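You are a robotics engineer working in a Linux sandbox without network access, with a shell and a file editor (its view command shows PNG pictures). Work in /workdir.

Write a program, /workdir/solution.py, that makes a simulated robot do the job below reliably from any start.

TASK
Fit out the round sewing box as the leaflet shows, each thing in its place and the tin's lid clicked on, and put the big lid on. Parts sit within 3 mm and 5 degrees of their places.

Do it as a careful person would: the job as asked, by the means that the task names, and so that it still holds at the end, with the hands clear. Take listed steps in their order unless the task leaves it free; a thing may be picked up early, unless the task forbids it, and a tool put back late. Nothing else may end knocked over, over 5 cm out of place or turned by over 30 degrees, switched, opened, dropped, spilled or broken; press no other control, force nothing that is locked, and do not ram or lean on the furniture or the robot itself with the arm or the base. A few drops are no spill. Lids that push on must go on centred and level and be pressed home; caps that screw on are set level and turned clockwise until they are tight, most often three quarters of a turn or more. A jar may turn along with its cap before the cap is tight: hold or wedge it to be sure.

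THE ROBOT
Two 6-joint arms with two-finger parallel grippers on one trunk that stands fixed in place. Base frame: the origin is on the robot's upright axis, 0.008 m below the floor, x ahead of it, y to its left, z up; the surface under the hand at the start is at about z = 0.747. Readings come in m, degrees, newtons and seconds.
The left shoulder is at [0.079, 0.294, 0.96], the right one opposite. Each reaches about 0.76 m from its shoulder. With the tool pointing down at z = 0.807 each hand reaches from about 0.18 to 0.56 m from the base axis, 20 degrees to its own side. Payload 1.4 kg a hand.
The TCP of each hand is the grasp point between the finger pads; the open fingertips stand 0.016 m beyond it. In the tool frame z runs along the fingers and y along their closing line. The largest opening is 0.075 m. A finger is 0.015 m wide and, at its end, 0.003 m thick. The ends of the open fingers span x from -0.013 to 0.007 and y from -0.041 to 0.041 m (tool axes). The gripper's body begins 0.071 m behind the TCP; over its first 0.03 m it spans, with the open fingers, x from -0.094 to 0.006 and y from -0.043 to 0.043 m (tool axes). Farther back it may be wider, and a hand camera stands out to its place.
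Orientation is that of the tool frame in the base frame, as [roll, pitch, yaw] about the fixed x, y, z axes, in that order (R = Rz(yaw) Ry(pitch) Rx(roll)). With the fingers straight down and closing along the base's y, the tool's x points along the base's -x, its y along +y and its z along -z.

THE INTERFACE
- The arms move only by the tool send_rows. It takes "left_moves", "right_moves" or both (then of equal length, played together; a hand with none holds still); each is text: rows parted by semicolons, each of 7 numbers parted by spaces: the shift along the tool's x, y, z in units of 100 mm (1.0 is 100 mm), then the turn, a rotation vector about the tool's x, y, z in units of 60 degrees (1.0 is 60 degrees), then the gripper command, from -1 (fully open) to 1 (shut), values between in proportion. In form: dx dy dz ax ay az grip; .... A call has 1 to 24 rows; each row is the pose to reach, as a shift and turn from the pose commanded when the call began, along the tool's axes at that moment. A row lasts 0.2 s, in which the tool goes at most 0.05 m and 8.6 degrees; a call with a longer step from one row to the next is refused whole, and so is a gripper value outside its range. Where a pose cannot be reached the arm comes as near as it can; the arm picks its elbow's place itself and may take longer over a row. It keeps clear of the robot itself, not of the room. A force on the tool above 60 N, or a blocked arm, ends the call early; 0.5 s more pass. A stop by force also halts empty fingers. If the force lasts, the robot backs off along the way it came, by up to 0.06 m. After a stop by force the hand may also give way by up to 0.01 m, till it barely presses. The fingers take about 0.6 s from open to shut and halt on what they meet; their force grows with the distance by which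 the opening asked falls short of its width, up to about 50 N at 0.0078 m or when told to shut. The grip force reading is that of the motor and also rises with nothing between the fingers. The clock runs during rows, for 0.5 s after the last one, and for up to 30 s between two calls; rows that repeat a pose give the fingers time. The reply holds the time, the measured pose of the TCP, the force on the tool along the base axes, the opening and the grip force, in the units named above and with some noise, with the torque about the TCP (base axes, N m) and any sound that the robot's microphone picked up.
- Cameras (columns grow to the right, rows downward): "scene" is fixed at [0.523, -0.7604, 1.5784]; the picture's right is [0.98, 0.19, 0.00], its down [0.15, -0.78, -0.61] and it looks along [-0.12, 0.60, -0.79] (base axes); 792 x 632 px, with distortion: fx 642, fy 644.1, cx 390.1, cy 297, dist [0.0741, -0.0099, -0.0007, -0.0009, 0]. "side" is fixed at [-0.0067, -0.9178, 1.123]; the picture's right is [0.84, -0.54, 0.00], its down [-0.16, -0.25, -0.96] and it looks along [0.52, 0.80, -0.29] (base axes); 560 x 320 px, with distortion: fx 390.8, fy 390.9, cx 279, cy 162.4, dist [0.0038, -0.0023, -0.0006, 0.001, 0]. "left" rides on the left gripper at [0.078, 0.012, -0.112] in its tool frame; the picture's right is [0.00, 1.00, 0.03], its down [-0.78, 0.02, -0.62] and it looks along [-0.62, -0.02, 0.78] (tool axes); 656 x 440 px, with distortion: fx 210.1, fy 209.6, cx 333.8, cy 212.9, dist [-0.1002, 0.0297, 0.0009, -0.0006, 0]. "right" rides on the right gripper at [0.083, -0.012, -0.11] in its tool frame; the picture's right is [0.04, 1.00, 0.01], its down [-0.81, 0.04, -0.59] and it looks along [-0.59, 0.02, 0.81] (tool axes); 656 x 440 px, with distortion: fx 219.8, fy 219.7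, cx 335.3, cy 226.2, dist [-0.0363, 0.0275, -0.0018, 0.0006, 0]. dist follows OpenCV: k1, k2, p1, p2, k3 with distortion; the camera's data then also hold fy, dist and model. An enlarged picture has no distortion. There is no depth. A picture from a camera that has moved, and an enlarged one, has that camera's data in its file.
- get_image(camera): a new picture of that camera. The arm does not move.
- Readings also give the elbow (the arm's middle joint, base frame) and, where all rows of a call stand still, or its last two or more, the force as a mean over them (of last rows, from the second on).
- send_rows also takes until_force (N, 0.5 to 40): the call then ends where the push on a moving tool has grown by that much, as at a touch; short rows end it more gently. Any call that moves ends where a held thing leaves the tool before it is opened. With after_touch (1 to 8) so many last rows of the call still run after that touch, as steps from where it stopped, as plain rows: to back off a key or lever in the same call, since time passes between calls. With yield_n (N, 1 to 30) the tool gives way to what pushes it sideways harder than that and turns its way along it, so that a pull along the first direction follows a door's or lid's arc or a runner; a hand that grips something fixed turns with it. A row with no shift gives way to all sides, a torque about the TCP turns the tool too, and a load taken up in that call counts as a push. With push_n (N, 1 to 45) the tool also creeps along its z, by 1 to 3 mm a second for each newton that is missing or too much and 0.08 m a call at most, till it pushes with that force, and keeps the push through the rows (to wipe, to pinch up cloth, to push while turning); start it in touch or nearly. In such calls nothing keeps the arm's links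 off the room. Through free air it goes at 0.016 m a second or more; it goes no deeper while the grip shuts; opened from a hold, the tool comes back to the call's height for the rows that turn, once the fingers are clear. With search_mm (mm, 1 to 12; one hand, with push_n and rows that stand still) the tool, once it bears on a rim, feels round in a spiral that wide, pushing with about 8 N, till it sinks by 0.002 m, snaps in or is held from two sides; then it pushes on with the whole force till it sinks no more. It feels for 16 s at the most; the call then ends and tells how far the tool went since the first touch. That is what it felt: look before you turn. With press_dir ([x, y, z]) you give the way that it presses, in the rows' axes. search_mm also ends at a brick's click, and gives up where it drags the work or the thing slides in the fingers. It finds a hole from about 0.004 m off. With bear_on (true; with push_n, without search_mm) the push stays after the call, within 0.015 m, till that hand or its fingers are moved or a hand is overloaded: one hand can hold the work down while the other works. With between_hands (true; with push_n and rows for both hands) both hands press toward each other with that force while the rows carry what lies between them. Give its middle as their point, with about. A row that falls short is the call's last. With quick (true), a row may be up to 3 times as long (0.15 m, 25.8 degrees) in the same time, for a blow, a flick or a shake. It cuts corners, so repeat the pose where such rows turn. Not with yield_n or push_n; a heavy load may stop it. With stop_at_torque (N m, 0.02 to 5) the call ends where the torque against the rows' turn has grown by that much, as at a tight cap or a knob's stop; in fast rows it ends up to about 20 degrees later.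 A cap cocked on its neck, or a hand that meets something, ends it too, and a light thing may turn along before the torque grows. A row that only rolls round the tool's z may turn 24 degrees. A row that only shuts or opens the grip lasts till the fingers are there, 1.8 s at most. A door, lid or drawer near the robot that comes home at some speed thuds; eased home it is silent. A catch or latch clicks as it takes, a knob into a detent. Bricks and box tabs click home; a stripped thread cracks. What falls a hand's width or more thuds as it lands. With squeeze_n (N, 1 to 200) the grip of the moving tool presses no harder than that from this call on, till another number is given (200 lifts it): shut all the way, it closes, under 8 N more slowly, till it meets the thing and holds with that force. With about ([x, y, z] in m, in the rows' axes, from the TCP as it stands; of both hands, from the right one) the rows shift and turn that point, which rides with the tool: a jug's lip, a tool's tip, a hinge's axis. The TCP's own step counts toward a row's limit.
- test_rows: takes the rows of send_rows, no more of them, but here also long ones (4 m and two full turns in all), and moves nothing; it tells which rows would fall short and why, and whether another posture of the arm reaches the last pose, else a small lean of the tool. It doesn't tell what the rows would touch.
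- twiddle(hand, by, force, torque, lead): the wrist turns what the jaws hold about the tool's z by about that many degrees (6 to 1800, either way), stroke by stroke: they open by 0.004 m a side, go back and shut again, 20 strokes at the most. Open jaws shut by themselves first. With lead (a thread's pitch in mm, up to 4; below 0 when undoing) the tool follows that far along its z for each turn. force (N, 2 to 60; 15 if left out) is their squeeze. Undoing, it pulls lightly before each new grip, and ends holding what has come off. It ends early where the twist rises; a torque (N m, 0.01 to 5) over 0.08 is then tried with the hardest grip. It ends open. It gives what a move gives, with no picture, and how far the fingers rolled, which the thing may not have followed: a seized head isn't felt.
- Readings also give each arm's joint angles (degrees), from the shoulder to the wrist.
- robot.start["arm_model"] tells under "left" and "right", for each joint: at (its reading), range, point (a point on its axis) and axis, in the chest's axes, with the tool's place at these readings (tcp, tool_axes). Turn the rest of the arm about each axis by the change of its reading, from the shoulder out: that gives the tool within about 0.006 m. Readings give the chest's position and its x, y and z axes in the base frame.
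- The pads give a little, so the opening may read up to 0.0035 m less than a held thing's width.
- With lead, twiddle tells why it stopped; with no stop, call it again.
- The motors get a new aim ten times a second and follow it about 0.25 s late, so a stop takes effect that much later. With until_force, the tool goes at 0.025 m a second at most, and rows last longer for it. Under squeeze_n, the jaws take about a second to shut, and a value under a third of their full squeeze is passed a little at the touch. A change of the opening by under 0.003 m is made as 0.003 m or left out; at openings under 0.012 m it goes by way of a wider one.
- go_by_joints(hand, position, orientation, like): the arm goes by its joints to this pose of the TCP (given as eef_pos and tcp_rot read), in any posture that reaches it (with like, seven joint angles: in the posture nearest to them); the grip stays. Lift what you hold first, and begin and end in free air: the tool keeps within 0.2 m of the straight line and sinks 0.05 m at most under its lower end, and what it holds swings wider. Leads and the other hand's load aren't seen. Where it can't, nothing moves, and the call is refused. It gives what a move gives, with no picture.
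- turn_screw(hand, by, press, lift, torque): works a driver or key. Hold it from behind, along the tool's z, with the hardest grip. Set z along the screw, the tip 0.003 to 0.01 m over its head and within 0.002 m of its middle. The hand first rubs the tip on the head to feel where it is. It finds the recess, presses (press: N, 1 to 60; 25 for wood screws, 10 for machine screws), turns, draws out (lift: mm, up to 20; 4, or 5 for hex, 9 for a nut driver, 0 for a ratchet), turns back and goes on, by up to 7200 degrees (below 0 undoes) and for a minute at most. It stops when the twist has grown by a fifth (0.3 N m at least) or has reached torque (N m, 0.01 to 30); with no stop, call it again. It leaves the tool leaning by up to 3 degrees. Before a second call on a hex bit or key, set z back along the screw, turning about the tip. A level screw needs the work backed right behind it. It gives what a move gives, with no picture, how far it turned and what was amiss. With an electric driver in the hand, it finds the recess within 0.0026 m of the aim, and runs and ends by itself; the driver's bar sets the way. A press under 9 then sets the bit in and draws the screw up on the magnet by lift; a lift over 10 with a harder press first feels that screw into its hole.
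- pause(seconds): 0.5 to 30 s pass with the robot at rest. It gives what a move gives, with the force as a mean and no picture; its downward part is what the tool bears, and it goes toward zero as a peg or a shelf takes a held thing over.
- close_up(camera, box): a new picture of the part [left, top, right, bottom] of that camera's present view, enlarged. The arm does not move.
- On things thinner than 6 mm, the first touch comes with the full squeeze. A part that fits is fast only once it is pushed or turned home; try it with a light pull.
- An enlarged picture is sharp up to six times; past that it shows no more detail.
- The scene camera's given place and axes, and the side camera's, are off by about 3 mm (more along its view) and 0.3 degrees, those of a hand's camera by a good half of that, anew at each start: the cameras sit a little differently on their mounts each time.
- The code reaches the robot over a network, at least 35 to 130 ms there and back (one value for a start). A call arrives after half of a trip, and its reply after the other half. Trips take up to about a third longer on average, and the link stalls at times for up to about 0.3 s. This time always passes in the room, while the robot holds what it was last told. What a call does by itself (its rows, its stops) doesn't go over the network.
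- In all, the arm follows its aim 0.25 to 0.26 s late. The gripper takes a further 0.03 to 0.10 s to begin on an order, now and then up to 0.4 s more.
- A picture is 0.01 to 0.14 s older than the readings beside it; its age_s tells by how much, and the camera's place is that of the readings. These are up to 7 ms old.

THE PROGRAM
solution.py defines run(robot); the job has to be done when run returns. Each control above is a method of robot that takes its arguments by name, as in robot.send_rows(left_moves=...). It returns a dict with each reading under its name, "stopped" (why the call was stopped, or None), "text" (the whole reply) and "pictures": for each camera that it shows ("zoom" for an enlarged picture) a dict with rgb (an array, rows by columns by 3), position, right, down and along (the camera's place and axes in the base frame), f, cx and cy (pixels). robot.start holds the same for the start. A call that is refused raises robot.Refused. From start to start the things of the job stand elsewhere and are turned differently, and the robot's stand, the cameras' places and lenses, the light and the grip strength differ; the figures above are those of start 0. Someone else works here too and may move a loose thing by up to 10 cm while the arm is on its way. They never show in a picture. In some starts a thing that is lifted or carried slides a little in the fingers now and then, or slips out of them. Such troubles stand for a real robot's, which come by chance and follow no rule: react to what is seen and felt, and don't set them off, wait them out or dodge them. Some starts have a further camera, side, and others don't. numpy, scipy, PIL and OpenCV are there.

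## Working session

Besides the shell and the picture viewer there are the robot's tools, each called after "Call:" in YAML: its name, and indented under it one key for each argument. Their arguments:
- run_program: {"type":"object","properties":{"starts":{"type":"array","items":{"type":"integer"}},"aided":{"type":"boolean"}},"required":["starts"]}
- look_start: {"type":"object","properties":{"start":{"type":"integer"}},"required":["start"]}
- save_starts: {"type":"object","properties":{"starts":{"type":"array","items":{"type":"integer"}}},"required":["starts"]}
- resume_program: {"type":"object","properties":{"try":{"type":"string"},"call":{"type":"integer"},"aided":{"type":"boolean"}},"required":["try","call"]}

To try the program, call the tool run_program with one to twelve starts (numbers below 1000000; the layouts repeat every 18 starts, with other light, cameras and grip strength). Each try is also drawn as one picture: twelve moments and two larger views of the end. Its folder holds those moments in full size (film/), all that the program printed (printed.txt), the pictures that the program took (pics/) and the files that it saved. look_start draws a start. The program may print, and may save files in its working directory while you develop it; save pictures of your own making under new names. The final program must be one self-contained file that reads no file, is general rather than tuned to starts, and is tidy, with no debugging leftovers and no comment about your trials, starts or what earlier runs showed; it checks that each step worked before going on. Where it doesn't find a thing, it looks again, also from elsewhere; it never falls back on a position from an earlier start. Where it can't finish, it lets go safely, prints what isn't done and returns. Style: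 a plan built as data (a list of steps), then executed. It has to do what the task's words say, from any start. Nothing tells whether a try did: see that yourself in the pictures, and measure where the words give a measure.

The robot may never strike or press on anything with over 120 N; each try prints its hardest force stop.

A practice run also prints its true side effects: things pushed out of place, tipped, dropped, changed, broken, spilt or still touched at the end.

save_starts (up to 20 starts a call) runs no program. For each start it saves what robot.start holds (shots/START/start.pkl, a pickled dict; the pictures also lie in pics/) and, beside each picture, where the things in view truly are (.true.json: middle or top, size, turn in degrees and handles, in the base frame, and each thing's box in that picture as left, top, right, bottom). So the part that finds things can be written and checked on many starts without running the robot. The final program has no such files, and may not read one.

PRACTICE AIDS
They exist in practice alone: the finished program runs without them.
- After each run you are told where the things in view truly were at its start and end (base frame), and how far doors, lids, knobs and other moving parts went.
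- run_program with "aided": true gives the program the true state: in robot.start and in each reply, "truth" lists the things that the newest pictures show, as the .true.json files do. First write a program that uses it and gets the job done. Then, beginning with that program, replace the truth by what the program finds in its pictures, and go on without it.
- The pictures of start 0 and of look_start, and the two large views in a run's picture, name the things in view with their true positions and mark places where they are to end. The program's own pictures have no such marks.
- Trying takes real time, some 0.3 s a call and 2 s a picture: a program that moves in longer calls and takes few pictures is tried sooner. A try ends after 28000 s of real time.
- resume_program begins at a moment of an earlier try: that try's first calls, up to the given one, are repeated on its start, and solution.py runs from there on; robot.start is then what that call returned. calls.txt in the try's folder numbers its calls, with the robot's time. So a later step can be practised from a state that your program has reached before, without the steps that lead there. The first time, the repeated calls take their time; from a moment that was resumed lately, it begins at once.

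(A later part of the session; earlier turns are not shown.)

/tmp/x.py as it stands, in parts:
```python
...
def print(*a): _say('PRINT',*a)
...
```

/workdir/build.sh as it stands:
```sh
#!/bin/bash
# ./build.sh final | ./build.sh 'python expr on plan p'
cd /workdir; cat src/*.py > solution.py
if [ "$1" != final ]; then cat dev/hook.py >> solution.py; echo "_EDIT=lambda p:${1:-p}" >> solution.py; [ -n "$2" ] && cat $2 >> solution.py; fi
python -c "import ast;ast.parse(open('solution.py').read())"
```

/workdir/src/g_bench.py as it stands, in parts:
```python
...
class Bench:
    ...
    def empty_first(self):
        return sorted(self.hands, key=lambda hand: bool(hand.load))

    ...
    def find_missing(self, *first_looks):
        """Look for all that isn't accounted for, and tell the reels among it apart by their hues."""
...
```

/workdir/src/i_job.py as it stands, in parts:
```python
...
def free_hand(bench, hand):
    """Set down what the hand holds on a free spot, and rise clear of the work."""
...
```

Call:
run_program:
  starts: [1000,1001,1002,1003,1004,1005,1006,1007,1008]

```text
start 1000: the program ran to its end; ended at 687 s after 687 calls; force stops 0; side effects: none; picture: runs/023_start1000/film.png
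truly, at the start (base frame, m): cream divider middle [0.414, 0.2, 0.773], turned -1.0 degrees; teal divider middle [0.413, 0.263, 0.773], turned -1.0 degrees; red cotton reel middle [0.376, 0.085, 0.773], turned -125.0 degrees; orange cotton reel middle [0.42, 0.116, 0.773], turned -32.0 degrees; yellow cotton reel middle [0.424, 0.022, 0.773], turned 161.0 degrees; green cotton reel middle [0.338, 0.026, 0.773], turned 100.0 degrees; blue cotton reel middle [0.307, 0.13, 0.773], turned -153.0 degrees; purple cotton reel middle [0.346, 0.154, 0.773], turned -22.0 degrees; thimble middle [0.459, 0.06, 0.766], turned 4.0 degrees; thimble middle [0.458, 0.03, 0.766], turned -17.0 degrees; pincushion middle [0.493, 0.162, 0.773], turned -80.0 degrees; button tin middle [0.529, 0.076, 0.769], turned -101.0 degrees; sewing box lid middle [0.432, -0.403, 0.775], turned -146.0 degrees; button tin lid middle [0.546, -0.005, 0.76], turned -124.0 degrees; round sewing box middle [0.381, -0.127, 0.781], turned -91.0 degrees; sewing project board middle [0.406, -0.127, 0.755], turned -91.0 degrees
truly, at the end (base frame, m): cream divider middle [0.381, -0.127, 0.779], turned -91.0 degrees; teal divider middle [0.381, -0.127, 0.779], turned -1.0 degrees; red cotton reel middle [0.405, -0.06, 0.779], turned -176.0 degrees; orange cotton reel middle [0.432, -0.077, 0.779], turned -32.0 degrees; yellow cotton reel middle [0.45, -0.107, 0.779], turned -161.0 degrees; green cotton reel middle [0.448, -0.15, 0.779], turned 128.0 degrees; blue cotton reel middle [0.431, -0.178, 0.779], turned -175.0 degrees; purple cotton reel middle [0.402, -0.195, 0.779], turned -82.0 degrees; thimble middle [0.364, -0.051, 0.772], turned -48.0 degrees; thimble middle [0.305, -0.108, 0.772], turned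 -88.0 degrees; pincushion middle [0.343, -0.089, 0.779], turned -131.0 degrees; button tin middle [0.337, -0.169, 0.775], turned -143.0 degrees; sewing box lid middle [0.381, -0.128, 0.815], turned -97.0 degrees; button tin lid middle [0.337, -0.169, 0.786], turned -155.0 degrees
The box is fitted out and closed.

start 1001: the program ran to its end; ended at 1135 s after 1166 calls; force stops 3, the hardest at 63 N; side effects: none; picture: runs/023_start1001/film.png
truly, at the start (base frame, m): cream divider middle [0.38, 0.366, 0.775], turned 21.0 degrees; teal divider middle [0.376, 0.317, 0.775], turned -175.0 degrees; red cotton reel middle [0.411, 0.12, 0.775], turned -5.0 degrees; orange cotton reel middle [0.435, 0.2, 0.775], turned -40.0 degrees; yellow cotton reel middle [0.394, 0.272, 0.775], turned -88.0 degrees; purple cotton reel middle [0.357, 0.253, 0.775], turned 133.0 degrees; blue cotton reel middle [0.252, 0.088, 0.775], turned -78.0 degrees; green cotton reel middle [0.304, 0.275, 0.775], turned 100.0 degrees; thimble middle [0.287, 0.182, 0.768], turned -177.0 degrees; thimble middle [0.369, 0.132, 0.768], turned 92.0 degrees; pincushion middle [0.455, 0.248, 0.775], turned -87.0 degrees; button tin middle [0.493, 0.194, 0.771], turned -90.0 degrees; sewing box lid middle [0.362, -0.34, 0.777], turned 145.0 degrees; button tin lid middle [0.509, 0.105, 0.763], turned 88.0 degrees; round sewing box middle [0.381, -0.029, 0.783], turned -85.0 degrees; sewing project board middle [0.406, -0.027, 0.757], turned -85.0 degrees
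truly, at the end (base frame, m): cream divider middle [0.382, -0.032, 0.781], turned -84.0 degrees; teal divider middle [0.382, -0.032, 0.781], turned -174.0 degrees; red cotton reel middle [0.396, 0.037, 0.781], turned 21.0 degrees; orange cotton reel middle [0.426, 0.023, 0.781], turned -55.0 degrees; yellow cotton reel middle [0.446, -0.004, 0.781], turned -172.0 degrees; purple cotton reel middle [0.45, -0.047, 0.781], turned 58.0 degrees; blue cotton reel middle [0.436, -0.076, 0.781], turned -93.0 degrees; green cotton reel middle [0.41, -0.097, 0.781], turned 147.0 degrees; thimble middle [0.303, -0.021, 0.774], turned 129.0 degrees; thimble middle [0.356, 0.044, 0.774], turned 67.0 degrees; pincushion middle [0.339, 0.003, 0.781], turned -121.0 degrees; button tin middle [0.342, -0.079, 0.777], turned 157.0 degrees; sewing box lid middle [0.432, -0.315, 0.777], turned 146.0 degrees; button tin lid middle [0.342, -0.079, 0.79], turned -26.0 degrees
tin's lid clicked on: the right arm stopped: stopped in row 3 (right hand): the force on the tool passed its limit at 63 N (the readings are from after the stop); the commanded pose is now the measured one
tin's lid clicked on: the right arm stopped: stopped in row 3 (right hand): the force on the tool passed its limit at 63 N (the readings are from after the stop); the commanded pose is now the measured one
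tin's lid clicked on: the right arm stopped: stopped in row 3 (right hand): the force on the tool passed its limit at 62 N (the readings are from after the stop); the commanded pose is now the measured one
Stopped: tin's lid clicked on didn't succeed
Not done: tin's lid clicked on; big lid onto the box

start 1002: the program ran to its end; ended at 671 s after 730 calls; force stops 0; side effects: none; picture: runs/023_start1002/film.png
truly, at the start (base frame, m): cream divider middle [0.429, 0.229, 0.768], turned 180.0 degrees; teal divider middle [0.436, 0.199, 0.768], turned 180.0 degrees; red cotton reel middle [0.365, 0.025, 0.768], turned -30.0 degrees; orange cotton reel middle [0.308, -0.001, 0.768], turned 12.0 degrees; yellow cotton reel middle [0.312, 0.04, 0.768], turned 33.0 degrees; purple cotton reel middle [0.424, 0.154, 0.768], turned 75.0 degrees; blue cotton reel middle [0.315, 0.12, 0.768], turned 99.0 degrees; green cotton reel middle [0.354, 0.097, 0.768], turned -54.0 degrees; thimble middle [0.412, 0.0, 0.761], turned -116.0 degrees; thimble middle [0.551, -0.129, 0.761], turned -138.0 degrees; pincushion middle [0.527, 0.106, 0.768], turned 38.0 degrees; button tin middle [0.512, 0.026, 0.764], turned 119.0 degrees; sewing box lid middle [0.311, -0.428, 0.77], turned -30.0 degrees; button tin lid middle [0.528, -0.036, 0.756], turned 177.0 degrees; round sewing box middle [0.403, -0.161, 0.776], turned -90.0 degrees; sewing project board middle [0.428, -0.161, 0.75], turned -90.0 degrees
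truly, at the end (base frame, m): cream divider middle [0.401, -0.161, 0.774], turned 89.0 degrees; teal divider middle [0.401, -0.162, 0.774], turned 179.0 degrees; red cotton reel middle [0.425, -0.094, 0.774], turned -80.0 degrees; orange cotton reel middle [0.453, -0.112, 0.774], turned -69.0 degrees; yellow cotton reel middle [0.469, -0.14, 0.774], turned 72.0 degrees; purple cotton reel middle [0.469, -0.185, 0.774], turned 88.0 degrees; blue cotton reel middle [0.451, -0.213, 0.774], turned 78.0 degrees; green cotton reel middle [0.422, -0.229, 0.774], turned -106.0 degrees; thimble middle [0.385, -0.084, 0.767], turned -147.0 degrees; thimble middle [0.326, -0.142, 0.767], turned -69.0 degrees; pincushion middle [0.363, -0.122, 0.774], turned 17.0 degrees; button tin middle [0.357, -0.203, 0.77], turned 17.0 degrees; sewing box lid middle [0.401, -0.16, 0.81], turned 18.0 degrees; button tin lid middle [0.357, -0.203, 0.782], turned 166.0 degrees
The box is fitted out and closed.

start 1003: the program ran to its end; ended at 706 s after 740 calls; force stops 0; side effects: none; picture: runs/023_start1003/film.png
truly, at the start (base frame, m): cream divider middle [0.535, 0.383, 0.775], turned -174.0 degrees; teal divider middle [0.54, 0.339, 0.775], turned -174.0 degrees; red cotton reel middle [0.525, 0.208, 0.775], turned 144.0 degrees; orange cotton reel middle [0.432, 0.246, 0.775], turned 38.0 degrees; yellow cotton reel middle [0.557, 0.26, 0.775], turned 31.0 degrees; green cotton reel middle [0.494, 0.284, 0.775], turned -3.0 degrees; blue cotton reel middle [0.423, 0.133, 0.775], turned 37.0 degrees; purple cotton reel middle [0.474, 0.116, 0.775], turned 132.0 degrees; thimble middle [0.424, 0.209, 0.768], turned 156.0 degrees; thimble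 middle [0.548, 0.161, 0.768], turned 20.0 degrees; pincushion middle [0.603, 0.256, 0.775], turned -21.0 degrees; button tin middle [0.592, 0.196, 0.771], turned 24.0 degrees; sewing box lid middle [0.637, -0.291, 0.777], turned 7.0 degrees; button tin lid middle [0.669, 0.098, 0.762], turned 177.0 degrees; round sewing box middle [0.554, -0.007, 0.783], turned -84.0 degrees; sewing project board middle [0.578, -0.004, 0.757], turned -84.0 degrees
truly, at the end (base frame, m): cream divider middle [0.555, -0.007, 0.781], turned 96.0 degrees; teal divider middle [0.555, -0.007, 0.781], turned -174.0 degrees; red cotton reel middle [0.569, 0.062, 0.781], turned 150.0 degrees; orange cotton reel middle [0.599, 0.048, 0.781], turned 25.0 degrees; yellow cotton reel middle [0.62, 0.022, 0.781], turned -22.0 degrees; green cotton reel middle [0.625, -0.021, 0.781], turned -5.0 degrees; blue cotton reel middle [0.61, -0.051, 0.781], turned 21.0 degrees; purple cotton reel middle [0.585, -0.071, 0.781], turned 98.0 degrees; thimble middle [0.476, 0.002, 0.774], turned 63.0 degrees; pincushion middle [0.513, 0.026, 0.781], turned -45.0 degrees; button tin middle [0.518, -0.054, 0.777], turned -11.0 degrees; sewing box lid middle [0.555, -0.006, 0.817], turned 33.0 degrees; button tin lid middle [0.518, -0.054, 0.789], turned 173.0 degrees
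The box is fitted out and closed.

start 1004: the program ran to its end; ended at 700 s after 733 calls; force stops 0; side effects: none; picture: runs/023_start1004/film.png
truly, at the start (base frame, m): cream divider middle [0.472, 0.256, 0.762], turned -2.0 degrees; teal divider middle [0.473, 0.301, 0.762], turned -2.0 degrees; red cotton reel middle [0.462, 0.2, 0.762], turned 78.0 degrees; orange cotton reel middle [0.518, 0.057, 0.762], turned -28.0 degrees; yellow cotton reel middle [0.576, -0.064, 0.762], turned -88.0 degrees; green cotton reel middle [0.404, 0.095, 0.762], turned 139.0 degrees; blue cotton reel middle [0.354, 0.208, 0.762], turned -120.0 degrees; purple cotton reel middle [0.39, 0.232, 0.762], turned -75.0 degrees; thimble middle [0.45, 0.059, 0.755], turned 137.0 degrees; thimble middle [0.517, 0.103, 0.755], turned 17.0 degrees; pincushion middle [0.551, 0.179, 0.762], turned -10.0 degrees; button tin middle [0.56, 0.117, 0.758], turned 43.0 degrees; sewing box lid middle [0.43, -0.38, 0.764], turned -94.0 degrees; button tin lid middle [0.573, 0.01, 0.749], turned -18.0 degrees; round sewing box middle [0.436, -0.088, 0.77], turned -92.0 degrees; sewing project board middle [0.461, -0.089, 0.744], turned -92.0 degrees
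truly, at the end (base frame, m): cream divider middle [0.436, -0.088, 0.768], turned -92.0 degrees; teal divider middle [0.436, -0.088, 0.768], turned -2.0 degrees; red cotton reel middle [0.46, -0.022, 0.768], turned 85.0 degrees; orange cotton reel middle [0.488, -0.04, 0.768], turned -30.0 degrees; yellow cotton reel middle [0.505, -0.068, 0.768], turned -19.0 degrees; green cotton reel middle [0.504, -0.112, 0.768], turned 167.0 degrees; blue cotton reel middle [0.485, -0.139, 0.768], turned -151.0 degrees; purple cotton reel middle [0.456, -0.156, 0.768], turned -138.0 degrees; thimble middle [0.359, -0.067, 0.761], turned -75.0 degrees; pincushion middle [0.4, -0.049, 0.768], turned -31.0 degrees; button tin middle [0.392, -0.13, 0.764], turned 11.0 degrees; sewing box lid middle [0.436, -0.089, 0.804], turned -55.0 degrees; button tin lid middle [0.392, -0.13, 0.775], turned -14.0 degrees
The box is fitted out and closed.

start 1005: the program ran to its end; ended at 686 s after 680 calls; force stops 0; side effects: none; picture: runs/023_start1005/film.png
truly, at the start (base frame, m): cream divider middle [0.507, 0.259, 0.763], turned 180.0 degrees; teal divider middle [0.506, 0.214, 0.763], turned 180.0 degrees; red cotton reel middle [0.395, 0.152, 0.763], turned -17.0 degrees; orange cotton reel middle [0.493, 0.17, 0.763], turned 55.0 degrees; yellow cotton reel middle [0.549, 0.063, 0.763], turned 14.0 degrees; purple cotton reel middle [0.624, -0.137, 0.763], turned 111.0 degrees; blue cotton reel middle [0.451, 0.167, 0.763], turned -19.0 degrees; green cotton reel middle [0.515, 0.045, 0.763], turned 8.0 degrees; thimble middle [0.409, 0.057, 0.756], turned -49.0 degrees; thimble middle [0.448, -0.276, 0.756], turned 144.0 degrees; pincushion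 middle [0.566, 0.169, 0.763], turned 97.0 degrees; button tin middle [0.598, 0.081, 0.759], turned -129.0 degrees; sewing box lid middle [0.514, -0.403, 0.765], turned -45.0 degrees; button tin lid middle [0.626, 0.005, 0.75], turned 104.0 degrees; round sewing box middle [0.479, -0.131, 0.771], turned -90.0 degrees; sewing project board middle [0.504, -0.131, 0.745], turned -90.0 degrees
truly, at the end (base frame, m): cream divider middle [0.483, -0.129, 0.769], turned 90.0 degrees; teal divider middle [0.483, -0.13, 0.769], turned 180.0 degrees; red cotton reel middle [0.505, -0.062, 0.769], turned -70.0 degrees; orange cotton reel middle [0.533, -0.08, 0.769], turned 44.0 degrees; yellow cotton reel middle [0.55, -0.108, 0.769], turned 54.0 degrees; purple cotton reel middle [0.55, -0.152, 0.769], turned 172.0 degrees; blue cotton reel middle [0.533, -0.18, 0.769], turned -40.0 degrees; green cotton reel middle [0.504, -0.197, 0.769], turned -33.0 degrees; thimble middle [0.465, -0.053, 0.762], turned -80.0 degrees; thimble middle [0.405, -0.109, 0.762], turned -157.0 degrees; pincushion middle [0.444, -0.091, 0.769], turned 107.0 degrees; button tin middle [0.44, -0.172, 0.765], turned -179.0 degrees; sewing box lid middle [0.483, -0.129, 0.805], turned -15.0 degrees; button tin lid middle [0.44, -0.172, 0.776], turned 84.0 degrees
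The box is fitted out and closed.

start 1006: the program ran to its end; ended at 676 s after 673 calls; force stops 0; side effects: none; picture: runs/023_start1006/film.png
truly, at the start (base frame, m): cream divider middle [0.43, 0.194, 0.773], turned 177.0 degrees; teal divider middle [0.458, 0.255, 0.773], turned 174.0 degrees; red cotton reel middle [0.336, 0.135, 0.773], turned 124.0 degrees; orange cotton reel middle [0.448, 0.019, 0.773], turned -143.0 degrees; yellow cotton reel middle [0.439, 0.069, 0.773], turned -137.0 degrees; green cotton reel middle [0.316, 0.059, 0.773], turned 36.0 degrees; blue cotton reel middle [0.497, 0.148, 0.773], turned -11.0 degrees; purple cotton reel middle [0.432, 0.143, 0.773], turned 121.0 degrees; thimble middle [0.398, 0.063, 0.766], turned -20.0 degrees; thimble middle [0.369, 0.053, 0.766], turned 131.0 degrees; pincushion middle [0.55, 0.144, 0.773], turned -127.0 degrees; button tin middle [0.562, 0.072, 0.769], turned -72.0 degrees; sewing box lid middle [0.305, -0.382, 0.775], turned -138.0 degrees; button tin lid middle [0.558, -0.047, 0.761], turned -45.0 degrees; round sewing box middle [0.389, -0.129, 0.781], turned -96.0 degrees; sewing project board middle [0.414, -0.132, 0.755], turned -96.0 degrees
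truly, at the end (base frame, m): cream divider middle [0.39, -0.13, 0.779], turned 84.0 degrees; teal divider middle [0.39, -0.13, 0.779], turned 174.0 degrees; red cotton reel middle [0.418, -0.065, 0.779], turned 148.0 degrees; orange cotton reel middle [0.444, -0.086, 0.779], turned -140.0 degrees; yellow cotton reel middle [0.459, -0.115, 0.779], turned -95.0 degrees; green cotton reel middle [0.453, -0.159, 0.779], turned 60.0 degrees; blue cotton reel middle [0.434, -0.185, 0.779], turned -39.0 degrees; purple cotton reel middle [0.404, -0.199, 0.779], turned 55.0 degrees; thimble middle [0.315, -0.103, 0.772], turned -97.0 degrees; thimble middle [0.379, -0.051, 0.772], turned 105.0 degrees; pincushion middle [0.357, -0.088, 0.779], turned -163.0 degrees; button tin middle [0.343, -0.168, 0.775], turned -109.0 degrees; sewing box lid middle [0.389, -0.131, 0.815], turned -94.0 degrees; button tin lid middle [0.343, -0.168, 0.787], turned -53.0 degrees
purple reel onto its peg: the purple reel isn't where it was
The box is fitted out and closed.

start 1007: the program ran to its end; ended at 742 s after 710 calls; force stops 0; side effects: none; picture: runs/023_start1007/film.png
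truly, at the start (base frame, m): cream divider middle [0.484, 0.357, 0.766], turned 5.0 degrees; teal divider middle [0.48, 0.402, 0.766], turned -159.0 degrees; red cotton reel middle [0.515, 0.302, 0.766], turned -43.0 degrees; orange cotton reel middle [0.43, 0.17, 0.766], turned -169.0 degrees; yellow cotton reel middle [0.367, 0.31, 0.766], turned 35.0 degrees; purple cotton reel middle [0.382, 0.134, 0.766], turned 103.0 degrees; blue cotton reel middle [0.354, 0.229, 0.766], turned 180.0 degrees; green cotton reel middle [0.468, 0.299, 0.766], turned -146.0 degrees; thimble middle [0.499, 0.247, 0.759], turned -98.0 degrees; thimble middle [0.523, 0.197, 0.759], turned 162.0 degrees; pincushion middle [0.564, 0.287, 0.766], turned 167.0 degrees; button tin middle [0.6, 0.225, 0.762], turned -142.0 degrees; sewing box lid middle [0.507, -0.259, 0.768], turned 11.0 degrees; button tin lid middle [0.601, 0.124, 0.753], turned -97.0 degrees; round sewing box middle [0.488, 0.012, 0.774], turned -85.0 degrees; sewing project board middle [0.513, 0.014, 0.748], turned -85.0 degrees
truly, at the end (base frame, m): cream divider middle [0.488, 0.011, 0.772], turned -85.0 degrees; teal divider middle [0.488, 0.011, 0.772], turned -175.0 degrees; red cotton reel middle [0.504, 0.08, 0.772], turned -38.0 degrees; orange cotton reel middle [0.533, 0.065, 0.772], turned -173.0 degrees; yellow cotton reel middle [0.554, 0.038, 0.772], turned -30.0 degrees; purple cotton reel middle [0.558, -0.005, 0.772], turned 162.0 degrees; blue cotton reel middle [0.543, -0.034, 0.772], turned 154.0 degrees; green cotton reel middle [0.516, -0.055, 0.772], turned -140.0 degrees; thimble middle [0.409, 0.023, 0.765], turned -173.0 degrees; thimble middle [0.464, 0.086, 0.765], turned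 -163.0 degrees; pincushion middle [0.447, 0.046, 0.772], turned 131.0 degrees; button tin middle [0.45, -0.035, 0.768], turned -176.0 degrees; sewing box lid middle [0.489, 0.012, 0.808], turned 35.0 degrees; button tin lid middle [0.45, -0.035, 0.779], turned -82.0 degrees
purple reel onto its peg: no longer where it was: purple reel
The box is fitted out and closed.

start 1008: the program ran to its end; ended at 672 s after 674 calls; force stops 0; side effects: none; picture: runs/023_start1008/film.png
truly, at the start (base frame, m): cream divider middle [0.386, 0.34, 0.777], turned -176.0 degrees; teal divider middle [0.405, 0.282, 0.778], turned -160.0 degrees; red cotton reel middle [0.291, 0.186, 0.777], turned -157.0 degrees; orange cotton reel middle [0.331, 0.077, 0.777], turned 163.0 degrees; yellow cotton reel middle [0.443, 0.233, 0.777], turned 156.0 degrees; purple cotton reel middle [0.27, 0.036, 0.777], turned -100.0 degrees; blue cotton reel middle [0.347, 0.198, 0.777], turned 4.0 degrees; green cotton reel middle [0.467, 0.067, 0.777], turned -111.0 degrees; thimble middle [0.302, 0.112, 0.77], turned 111.0 degrees; thimble middle [0.397, 0.112, 0.77], turned -28.0 degrees; pincushion middle [0.503, 0.227, 0.777], turned -107.0 degrees; button tin middle [0.481, 0.163, 0.773], turned 133.0 degrees; sewing box lid middle [0.351, -0.378, 0.779], turned 50.0 degrees; button tin lid middle [0.544, 0.058, 0.765], turned 1.0 degrees; round sewing box middle [0.391, -0.072, 0.785], turned -86.0 degrees; sewing project board middle [0.416, -0.07, 0.759], turned -86.0 degrees
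truly, at the end (base frame, m): cream divider middle [0.392, -0.072, 0.783], turned 94.0 degrees; teal divider middle [0.392, -0.072, 0.783], turned -176.0 degrees; red cotton reel middle [0.409, -0.003, 0.783], turned -124.0 degrees; orange cotton reel middle [0.438, -0.018, 0.783], turned 166.0 degrees; yellow cotton reel middle [0.457, -0.045, 0.783], turned 100.0 degrees; purple cotton reel middle [0.46, -0.089, 0.783], turned -76.0 degrees; blue cotton reel middle [0.445, -0.118, 0.783], turned -23.0 degrees; green cotton reel middle [0.417, -0.138, 0.783], turned -147.0 degrees; thimble middle [0.314, -0.057, 0.776], turned 124.0 degrees; thimble middle [0.369, 0.005, 0.776], turned -53.0 degrees; pincushion middle [0.352, -0.036, 0.783], turned -144.0 degrees; button tin middle [0.352, -0.116, 0.779], turned 107.0 degrees; sewing box lid middle [0.392, -0.071, 0.819], turned 103.0 degrees; button tin lid middle [0.352, -0.116, 0.791], turned -26.0 degrees
The box is fitted out and closed.
```

```bash
cd /workdir; ls runs/023_start1001 runs/023_start1001/pics | head -12; ls runs/023_start1001/pics | wc -l; ls runs/023_start1001/pics | tail -3; sed -n '640,646p' runs/023_start1001/calls.txt | cut -c1-260; grep -c "snap" runs/023_*/calls.txt
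```

```text
runs/023_start1001:
calls.txt
film
film.png
pics
printed.txt
solution.py

runs/023_start1001/pics:
000_left.json
000_left.png
000_right.json
1042
998_zoom.png
999_zoom.json
999_zoom.png
640 626.3 s get_image
641 628.5 s send_rows
642 630.7 s send_rows
643 631.8 s send_rows
644 631.9 s close_up
645 632.0 s close_up
646 632.0 s get_image
runs/023_start1000/calls.txt:0
runs/023_start1001/calls.txt:0
runs/023_start1002/calls.txt:0
runs/023_start1003/calls.txt:0
runs/023_start1004/calls.txt:0
runs/023_start1005/calls.txt:0
runs/023_start1006/calls.txt:0
runs/023_start1007/calls.txt:0
runs/023_start1008/calls.txt:0
```

View /workdir/runs/023_start1001/film.png

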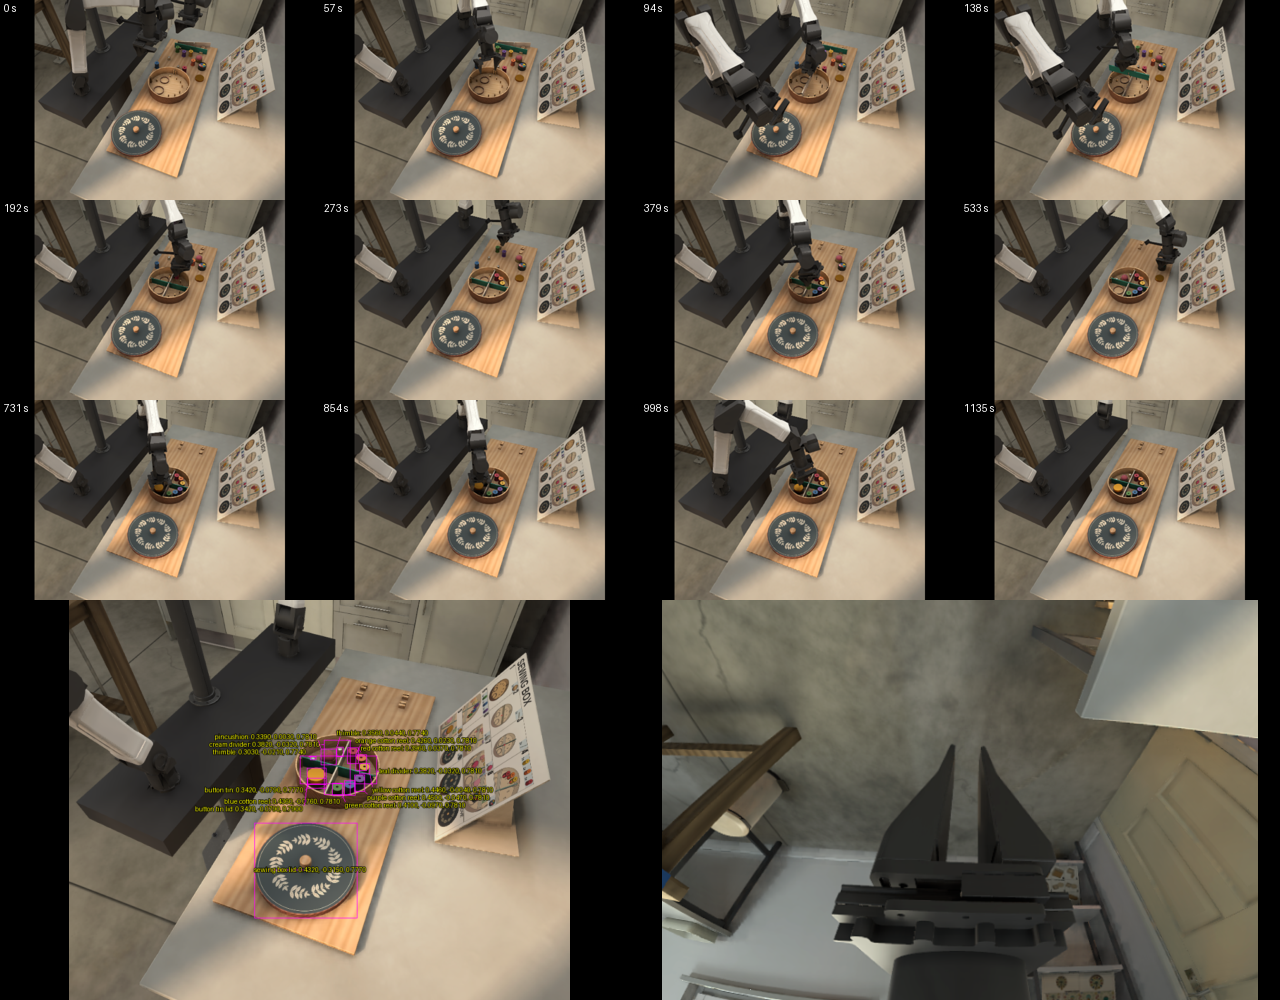

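```bash
cd /workdir; cat > /tmp/y.py <<'E'
def execute(bench, step):
    for _ in range(3):
        try:
            bench.find_missing()
            if step.action(bench, step.thing, step.base, step.seat): return
        except Setback as setback:
            print(f"{step.title}: {setback}"[:60])
            for hand in bench.empty_first(): free_hand(bench, hand)
E
./build.sh 'p[:2]+p[11:14]' /tmp/y.py; for d in runs/023_*; do [ $d != runs/023_start1001 ] && rm -rf $d/pics; done; for f in runs/01[3-6]_*/trace.txt; do echo -n "${f:5:12} "; grep -A1 "heard: snap" $f | grep " M " | sed -E 's/ t[0-9]+ M//; s/ w[0-9.]+ g[0-9]+ q3=[0-9]+//' | cut -c1-100; done | grep -v "^$" | tail -40
```

```text
013_start0/t 013_start12/ 013_start15/ 013_start17/ 014_start0/t 014_start1/t 014_start10/ c587 l lower<put_down lag [0.4 -0.0 3.3] F [1 -4 7] load [-42.8 -43.1 25.5] lean[0.3 -0.4] yaw-29.9 
014_start12/ c845 r lower<put_down lag [2.3 2.3 1.0] F [-1 0 7] load [-42.5 -43.1 25.4] lean[0.5 -0.5] yaw0.1 
014_start15/ 014_start17/ 015_start108 c666 l press_home<execute lag [-1.5 0.8 12.5] F [-2 3 18] tip [-40.6 -45.0 35.5] 
015_start109 c691 r press_home<execute lag [-0.2 0.6 3.5] F [1 0 5] tip [-39.4 -41.4 35.0] 
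015_start110 c603 r press_home<execute lag [-6.9 -2.9 18.0] F [0 1 30] tip [-43.1 -44.8 30.0] 
015_start111 c660 r press_home<execute lag [-0.0 -1.5 6.5] F [1 0 12] tip [-39.0 -43.2 34.3] 
015_start112 c645 r press_home<execute lag [0.1 1.0 6.4] F [-0 1 11] tip [-39.5 -42.0 34.6] 
015_start113 c597 r press_home<execute lag [-1.3 -0.9 7.6] F [1 1 19] tip [-39.2 -42.3 35.2] 
015_start115 c612 l press_home<execute lag [-1.6 1.1 12.4] F [-4 4 18] tip [-40.7 -44.5 34.8] 
015_start116 c738 r press_home<execute lag [-5.4 -2.2 15.2] F [2 -0 27] tip [-42.7 -42.0 32.4] 
015_start117 c655 l press_home<execute lag [-0.2 0.6 19.0] F [-7 5 28] tip [-39.4 -45.0 32.4] 
016_start114 016_start118 c608 r press_home<execute lag [-2.0 0.4 7.8] F [3 3 20] tip [-39.9 -44.1 34.4] 
016_start119 c679 l press_home<execute lag [-2.4 3.6 19.1] F [-2 2 28] tip [-41.1 -42.7 31.9] 
016_start120 c654 r lower<put_down lag [-1.0 -0.5 2.3] F [-3 -0 11] load [-41.8 -41.9 25.4] lean[0.0 -0.3] yaw-10
016_start121 c667 r press_home<execute lag [-1.4 -0.3 8.8] F [-0 1 14] tip [-39.7 -43.1 36.2] 
016_start122 c621 r press_home<execute lag [-10.1 -3.4 20.0] F [4 1 38] tip [-44.1 -44.1 26.9] 
016_start123 c662 r press_home<execute lag [-1.1 0.7 5.7] F [2 1 10] tip [-39.4 -41.2 34.0] 
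016_start124 c623 r press_home<execute lag [-9.5 -3.8 15.9] F [1 0 35] tip [-44.0 -44.5 28.1] 
016_start125 c621 l press_home<execute lag [-0.6 0.7 7.3] F [0 -0 10] tip [-39.5 -44.4 35.7] 
```

Call:
run_program:
  starts: [1001]
  aided: true

```text
start 1001: the program ran to its end; ended at 264 s after 269 calls; force stops 0; side effects: none; picture: runs/024_start1001/film.png
truly, at the start (base frame, m): cream divider middle [0.38, 0.366, 0.775], turned 21.0 degrees; teal divider middle [0.376, 0.317, 0.775], turned -175.0 degrees; red cotton reel middle [0.411, 0.12, 0.775], turned -5.0 degrees; orange cotton reel middle [0.435, 0.2, 0.775], turned -40.0 degrees; yellow cotton reel middle [0.394, 0.272, 0.775], turned -88.0 degrees; purple cotton reel middle [0.357, 0.253, 0.775], turned 133.0 degrees; blue cotton reel middle [0.252, 0.088, 0.775], turned -78.0 degrees; green cotton reel middle [0.304, 0.275, 0.775], turned 100.0 degrees; thimble middle [0.287, 0.182, 0.768], turned -177.0 degrees; thimble middle [0.369, 0.132, 0.768], turned 92.0 degrees; pincushion middle [0.455, 0.248, 0.775], turned -87.0 degrees; button tin middle [0.493, 0.194, 0.771], turned -90.0 degrees; sewing box lid middle [0.362, -0.34, 0.777], turned 145.0 degrees; button tin lid middle [0.509, 0.105, 0.763], turned 88.0 degrees; round sewing box middle [0.381, -0.029, 0.783], turned -85.0 degrees; sewing project board middle [0.406, -0.027, 0.757], turned -85.0 degrees
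truly, at the end (base frame, m): cream divider middle [0.382, -0.029, 0.781], turned -85.0 degrees; teal divider middle [0.382, -0.029, 0.781], turned -175.0 degrees; red cotton reel middle [0.411, 0.12, 0.775], turned -5.0 degrees; orange cotton reel middle [0.435, 0.2, 0.775], turned -40.0 degrees; yellow cotton reel middle [0.394, 0.272, 0.775], turned -88.0 degrees; purple cotton reel middle [0.357, 0.253, 0.775], turned 133.0 degrees; blue cotton reel middle [0.252, 0.088, 0.775], turned -78.0 degrees; green cotton reel middle [0.304, 0.275, 0.775], turned 100.0 degrees; thimble middle [0.287, 0.182, 0.768], turned -177.0 degrees; thimble middle [0.369, 0.132, 0.768], turned 92.0 degrees; pincushion middle [0.455, 0.248, 0.775], turned -87.0 degrees; button tin middle [0.344, -0.075, 0.777], turned -125.0 degrees; sewing box lid middle [0.362, -0.34, 0.777], turned 145.0 degrees; button tin lid middle [0.344, -0.075, 0.789], turned 53.0 degrees
The box is fitted out and closed.
calls 269 pics 141 sim 264 real 405 cpu 43
```

```bash
cd /workdir; cat build.sh; ls runs | tail -30; wc -l src/*
```

```text
#!/bin/bash
# ./build.sh final | ./build.sh 'python expr on plan p'
cd /workdir; cat src/*.py > solution.py
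if [ "$1" != final ]; then cat dev/hook.py >> solution.py; echo "_EDIT=lambda p:${1:-p}" >> solution.py; [ -n "$2" ] && cat $2 >> solution.py; fi
python -c "import ast;ast.parse(open('solution.py').read())"
019_start17
020_start0
020_start1
020_start2
020_start3
020_start4
020_start5
020_start6
020_start7
021_start0
021_start10
021_start11
021_start12
021_start13
021_start14
021_start8
021_start9
022_start15
022_start16
022_start3
023_start1000
023_start1001
023_start1002
023_start1003
023_start1004
023_start1005
023_start1006
023_start1007
023_start1008
024_start1001
   136 src/a_geom.py
   402 src/b_vision.py
   144 src/c_shapes.py
   109 src/d_chain.py
   135 src/e_things.py
   239 src/f_hand.py
   387 src/g_bench.py
   216 src/h_plan.py
   302 src/i_job.py
  2070 total
```

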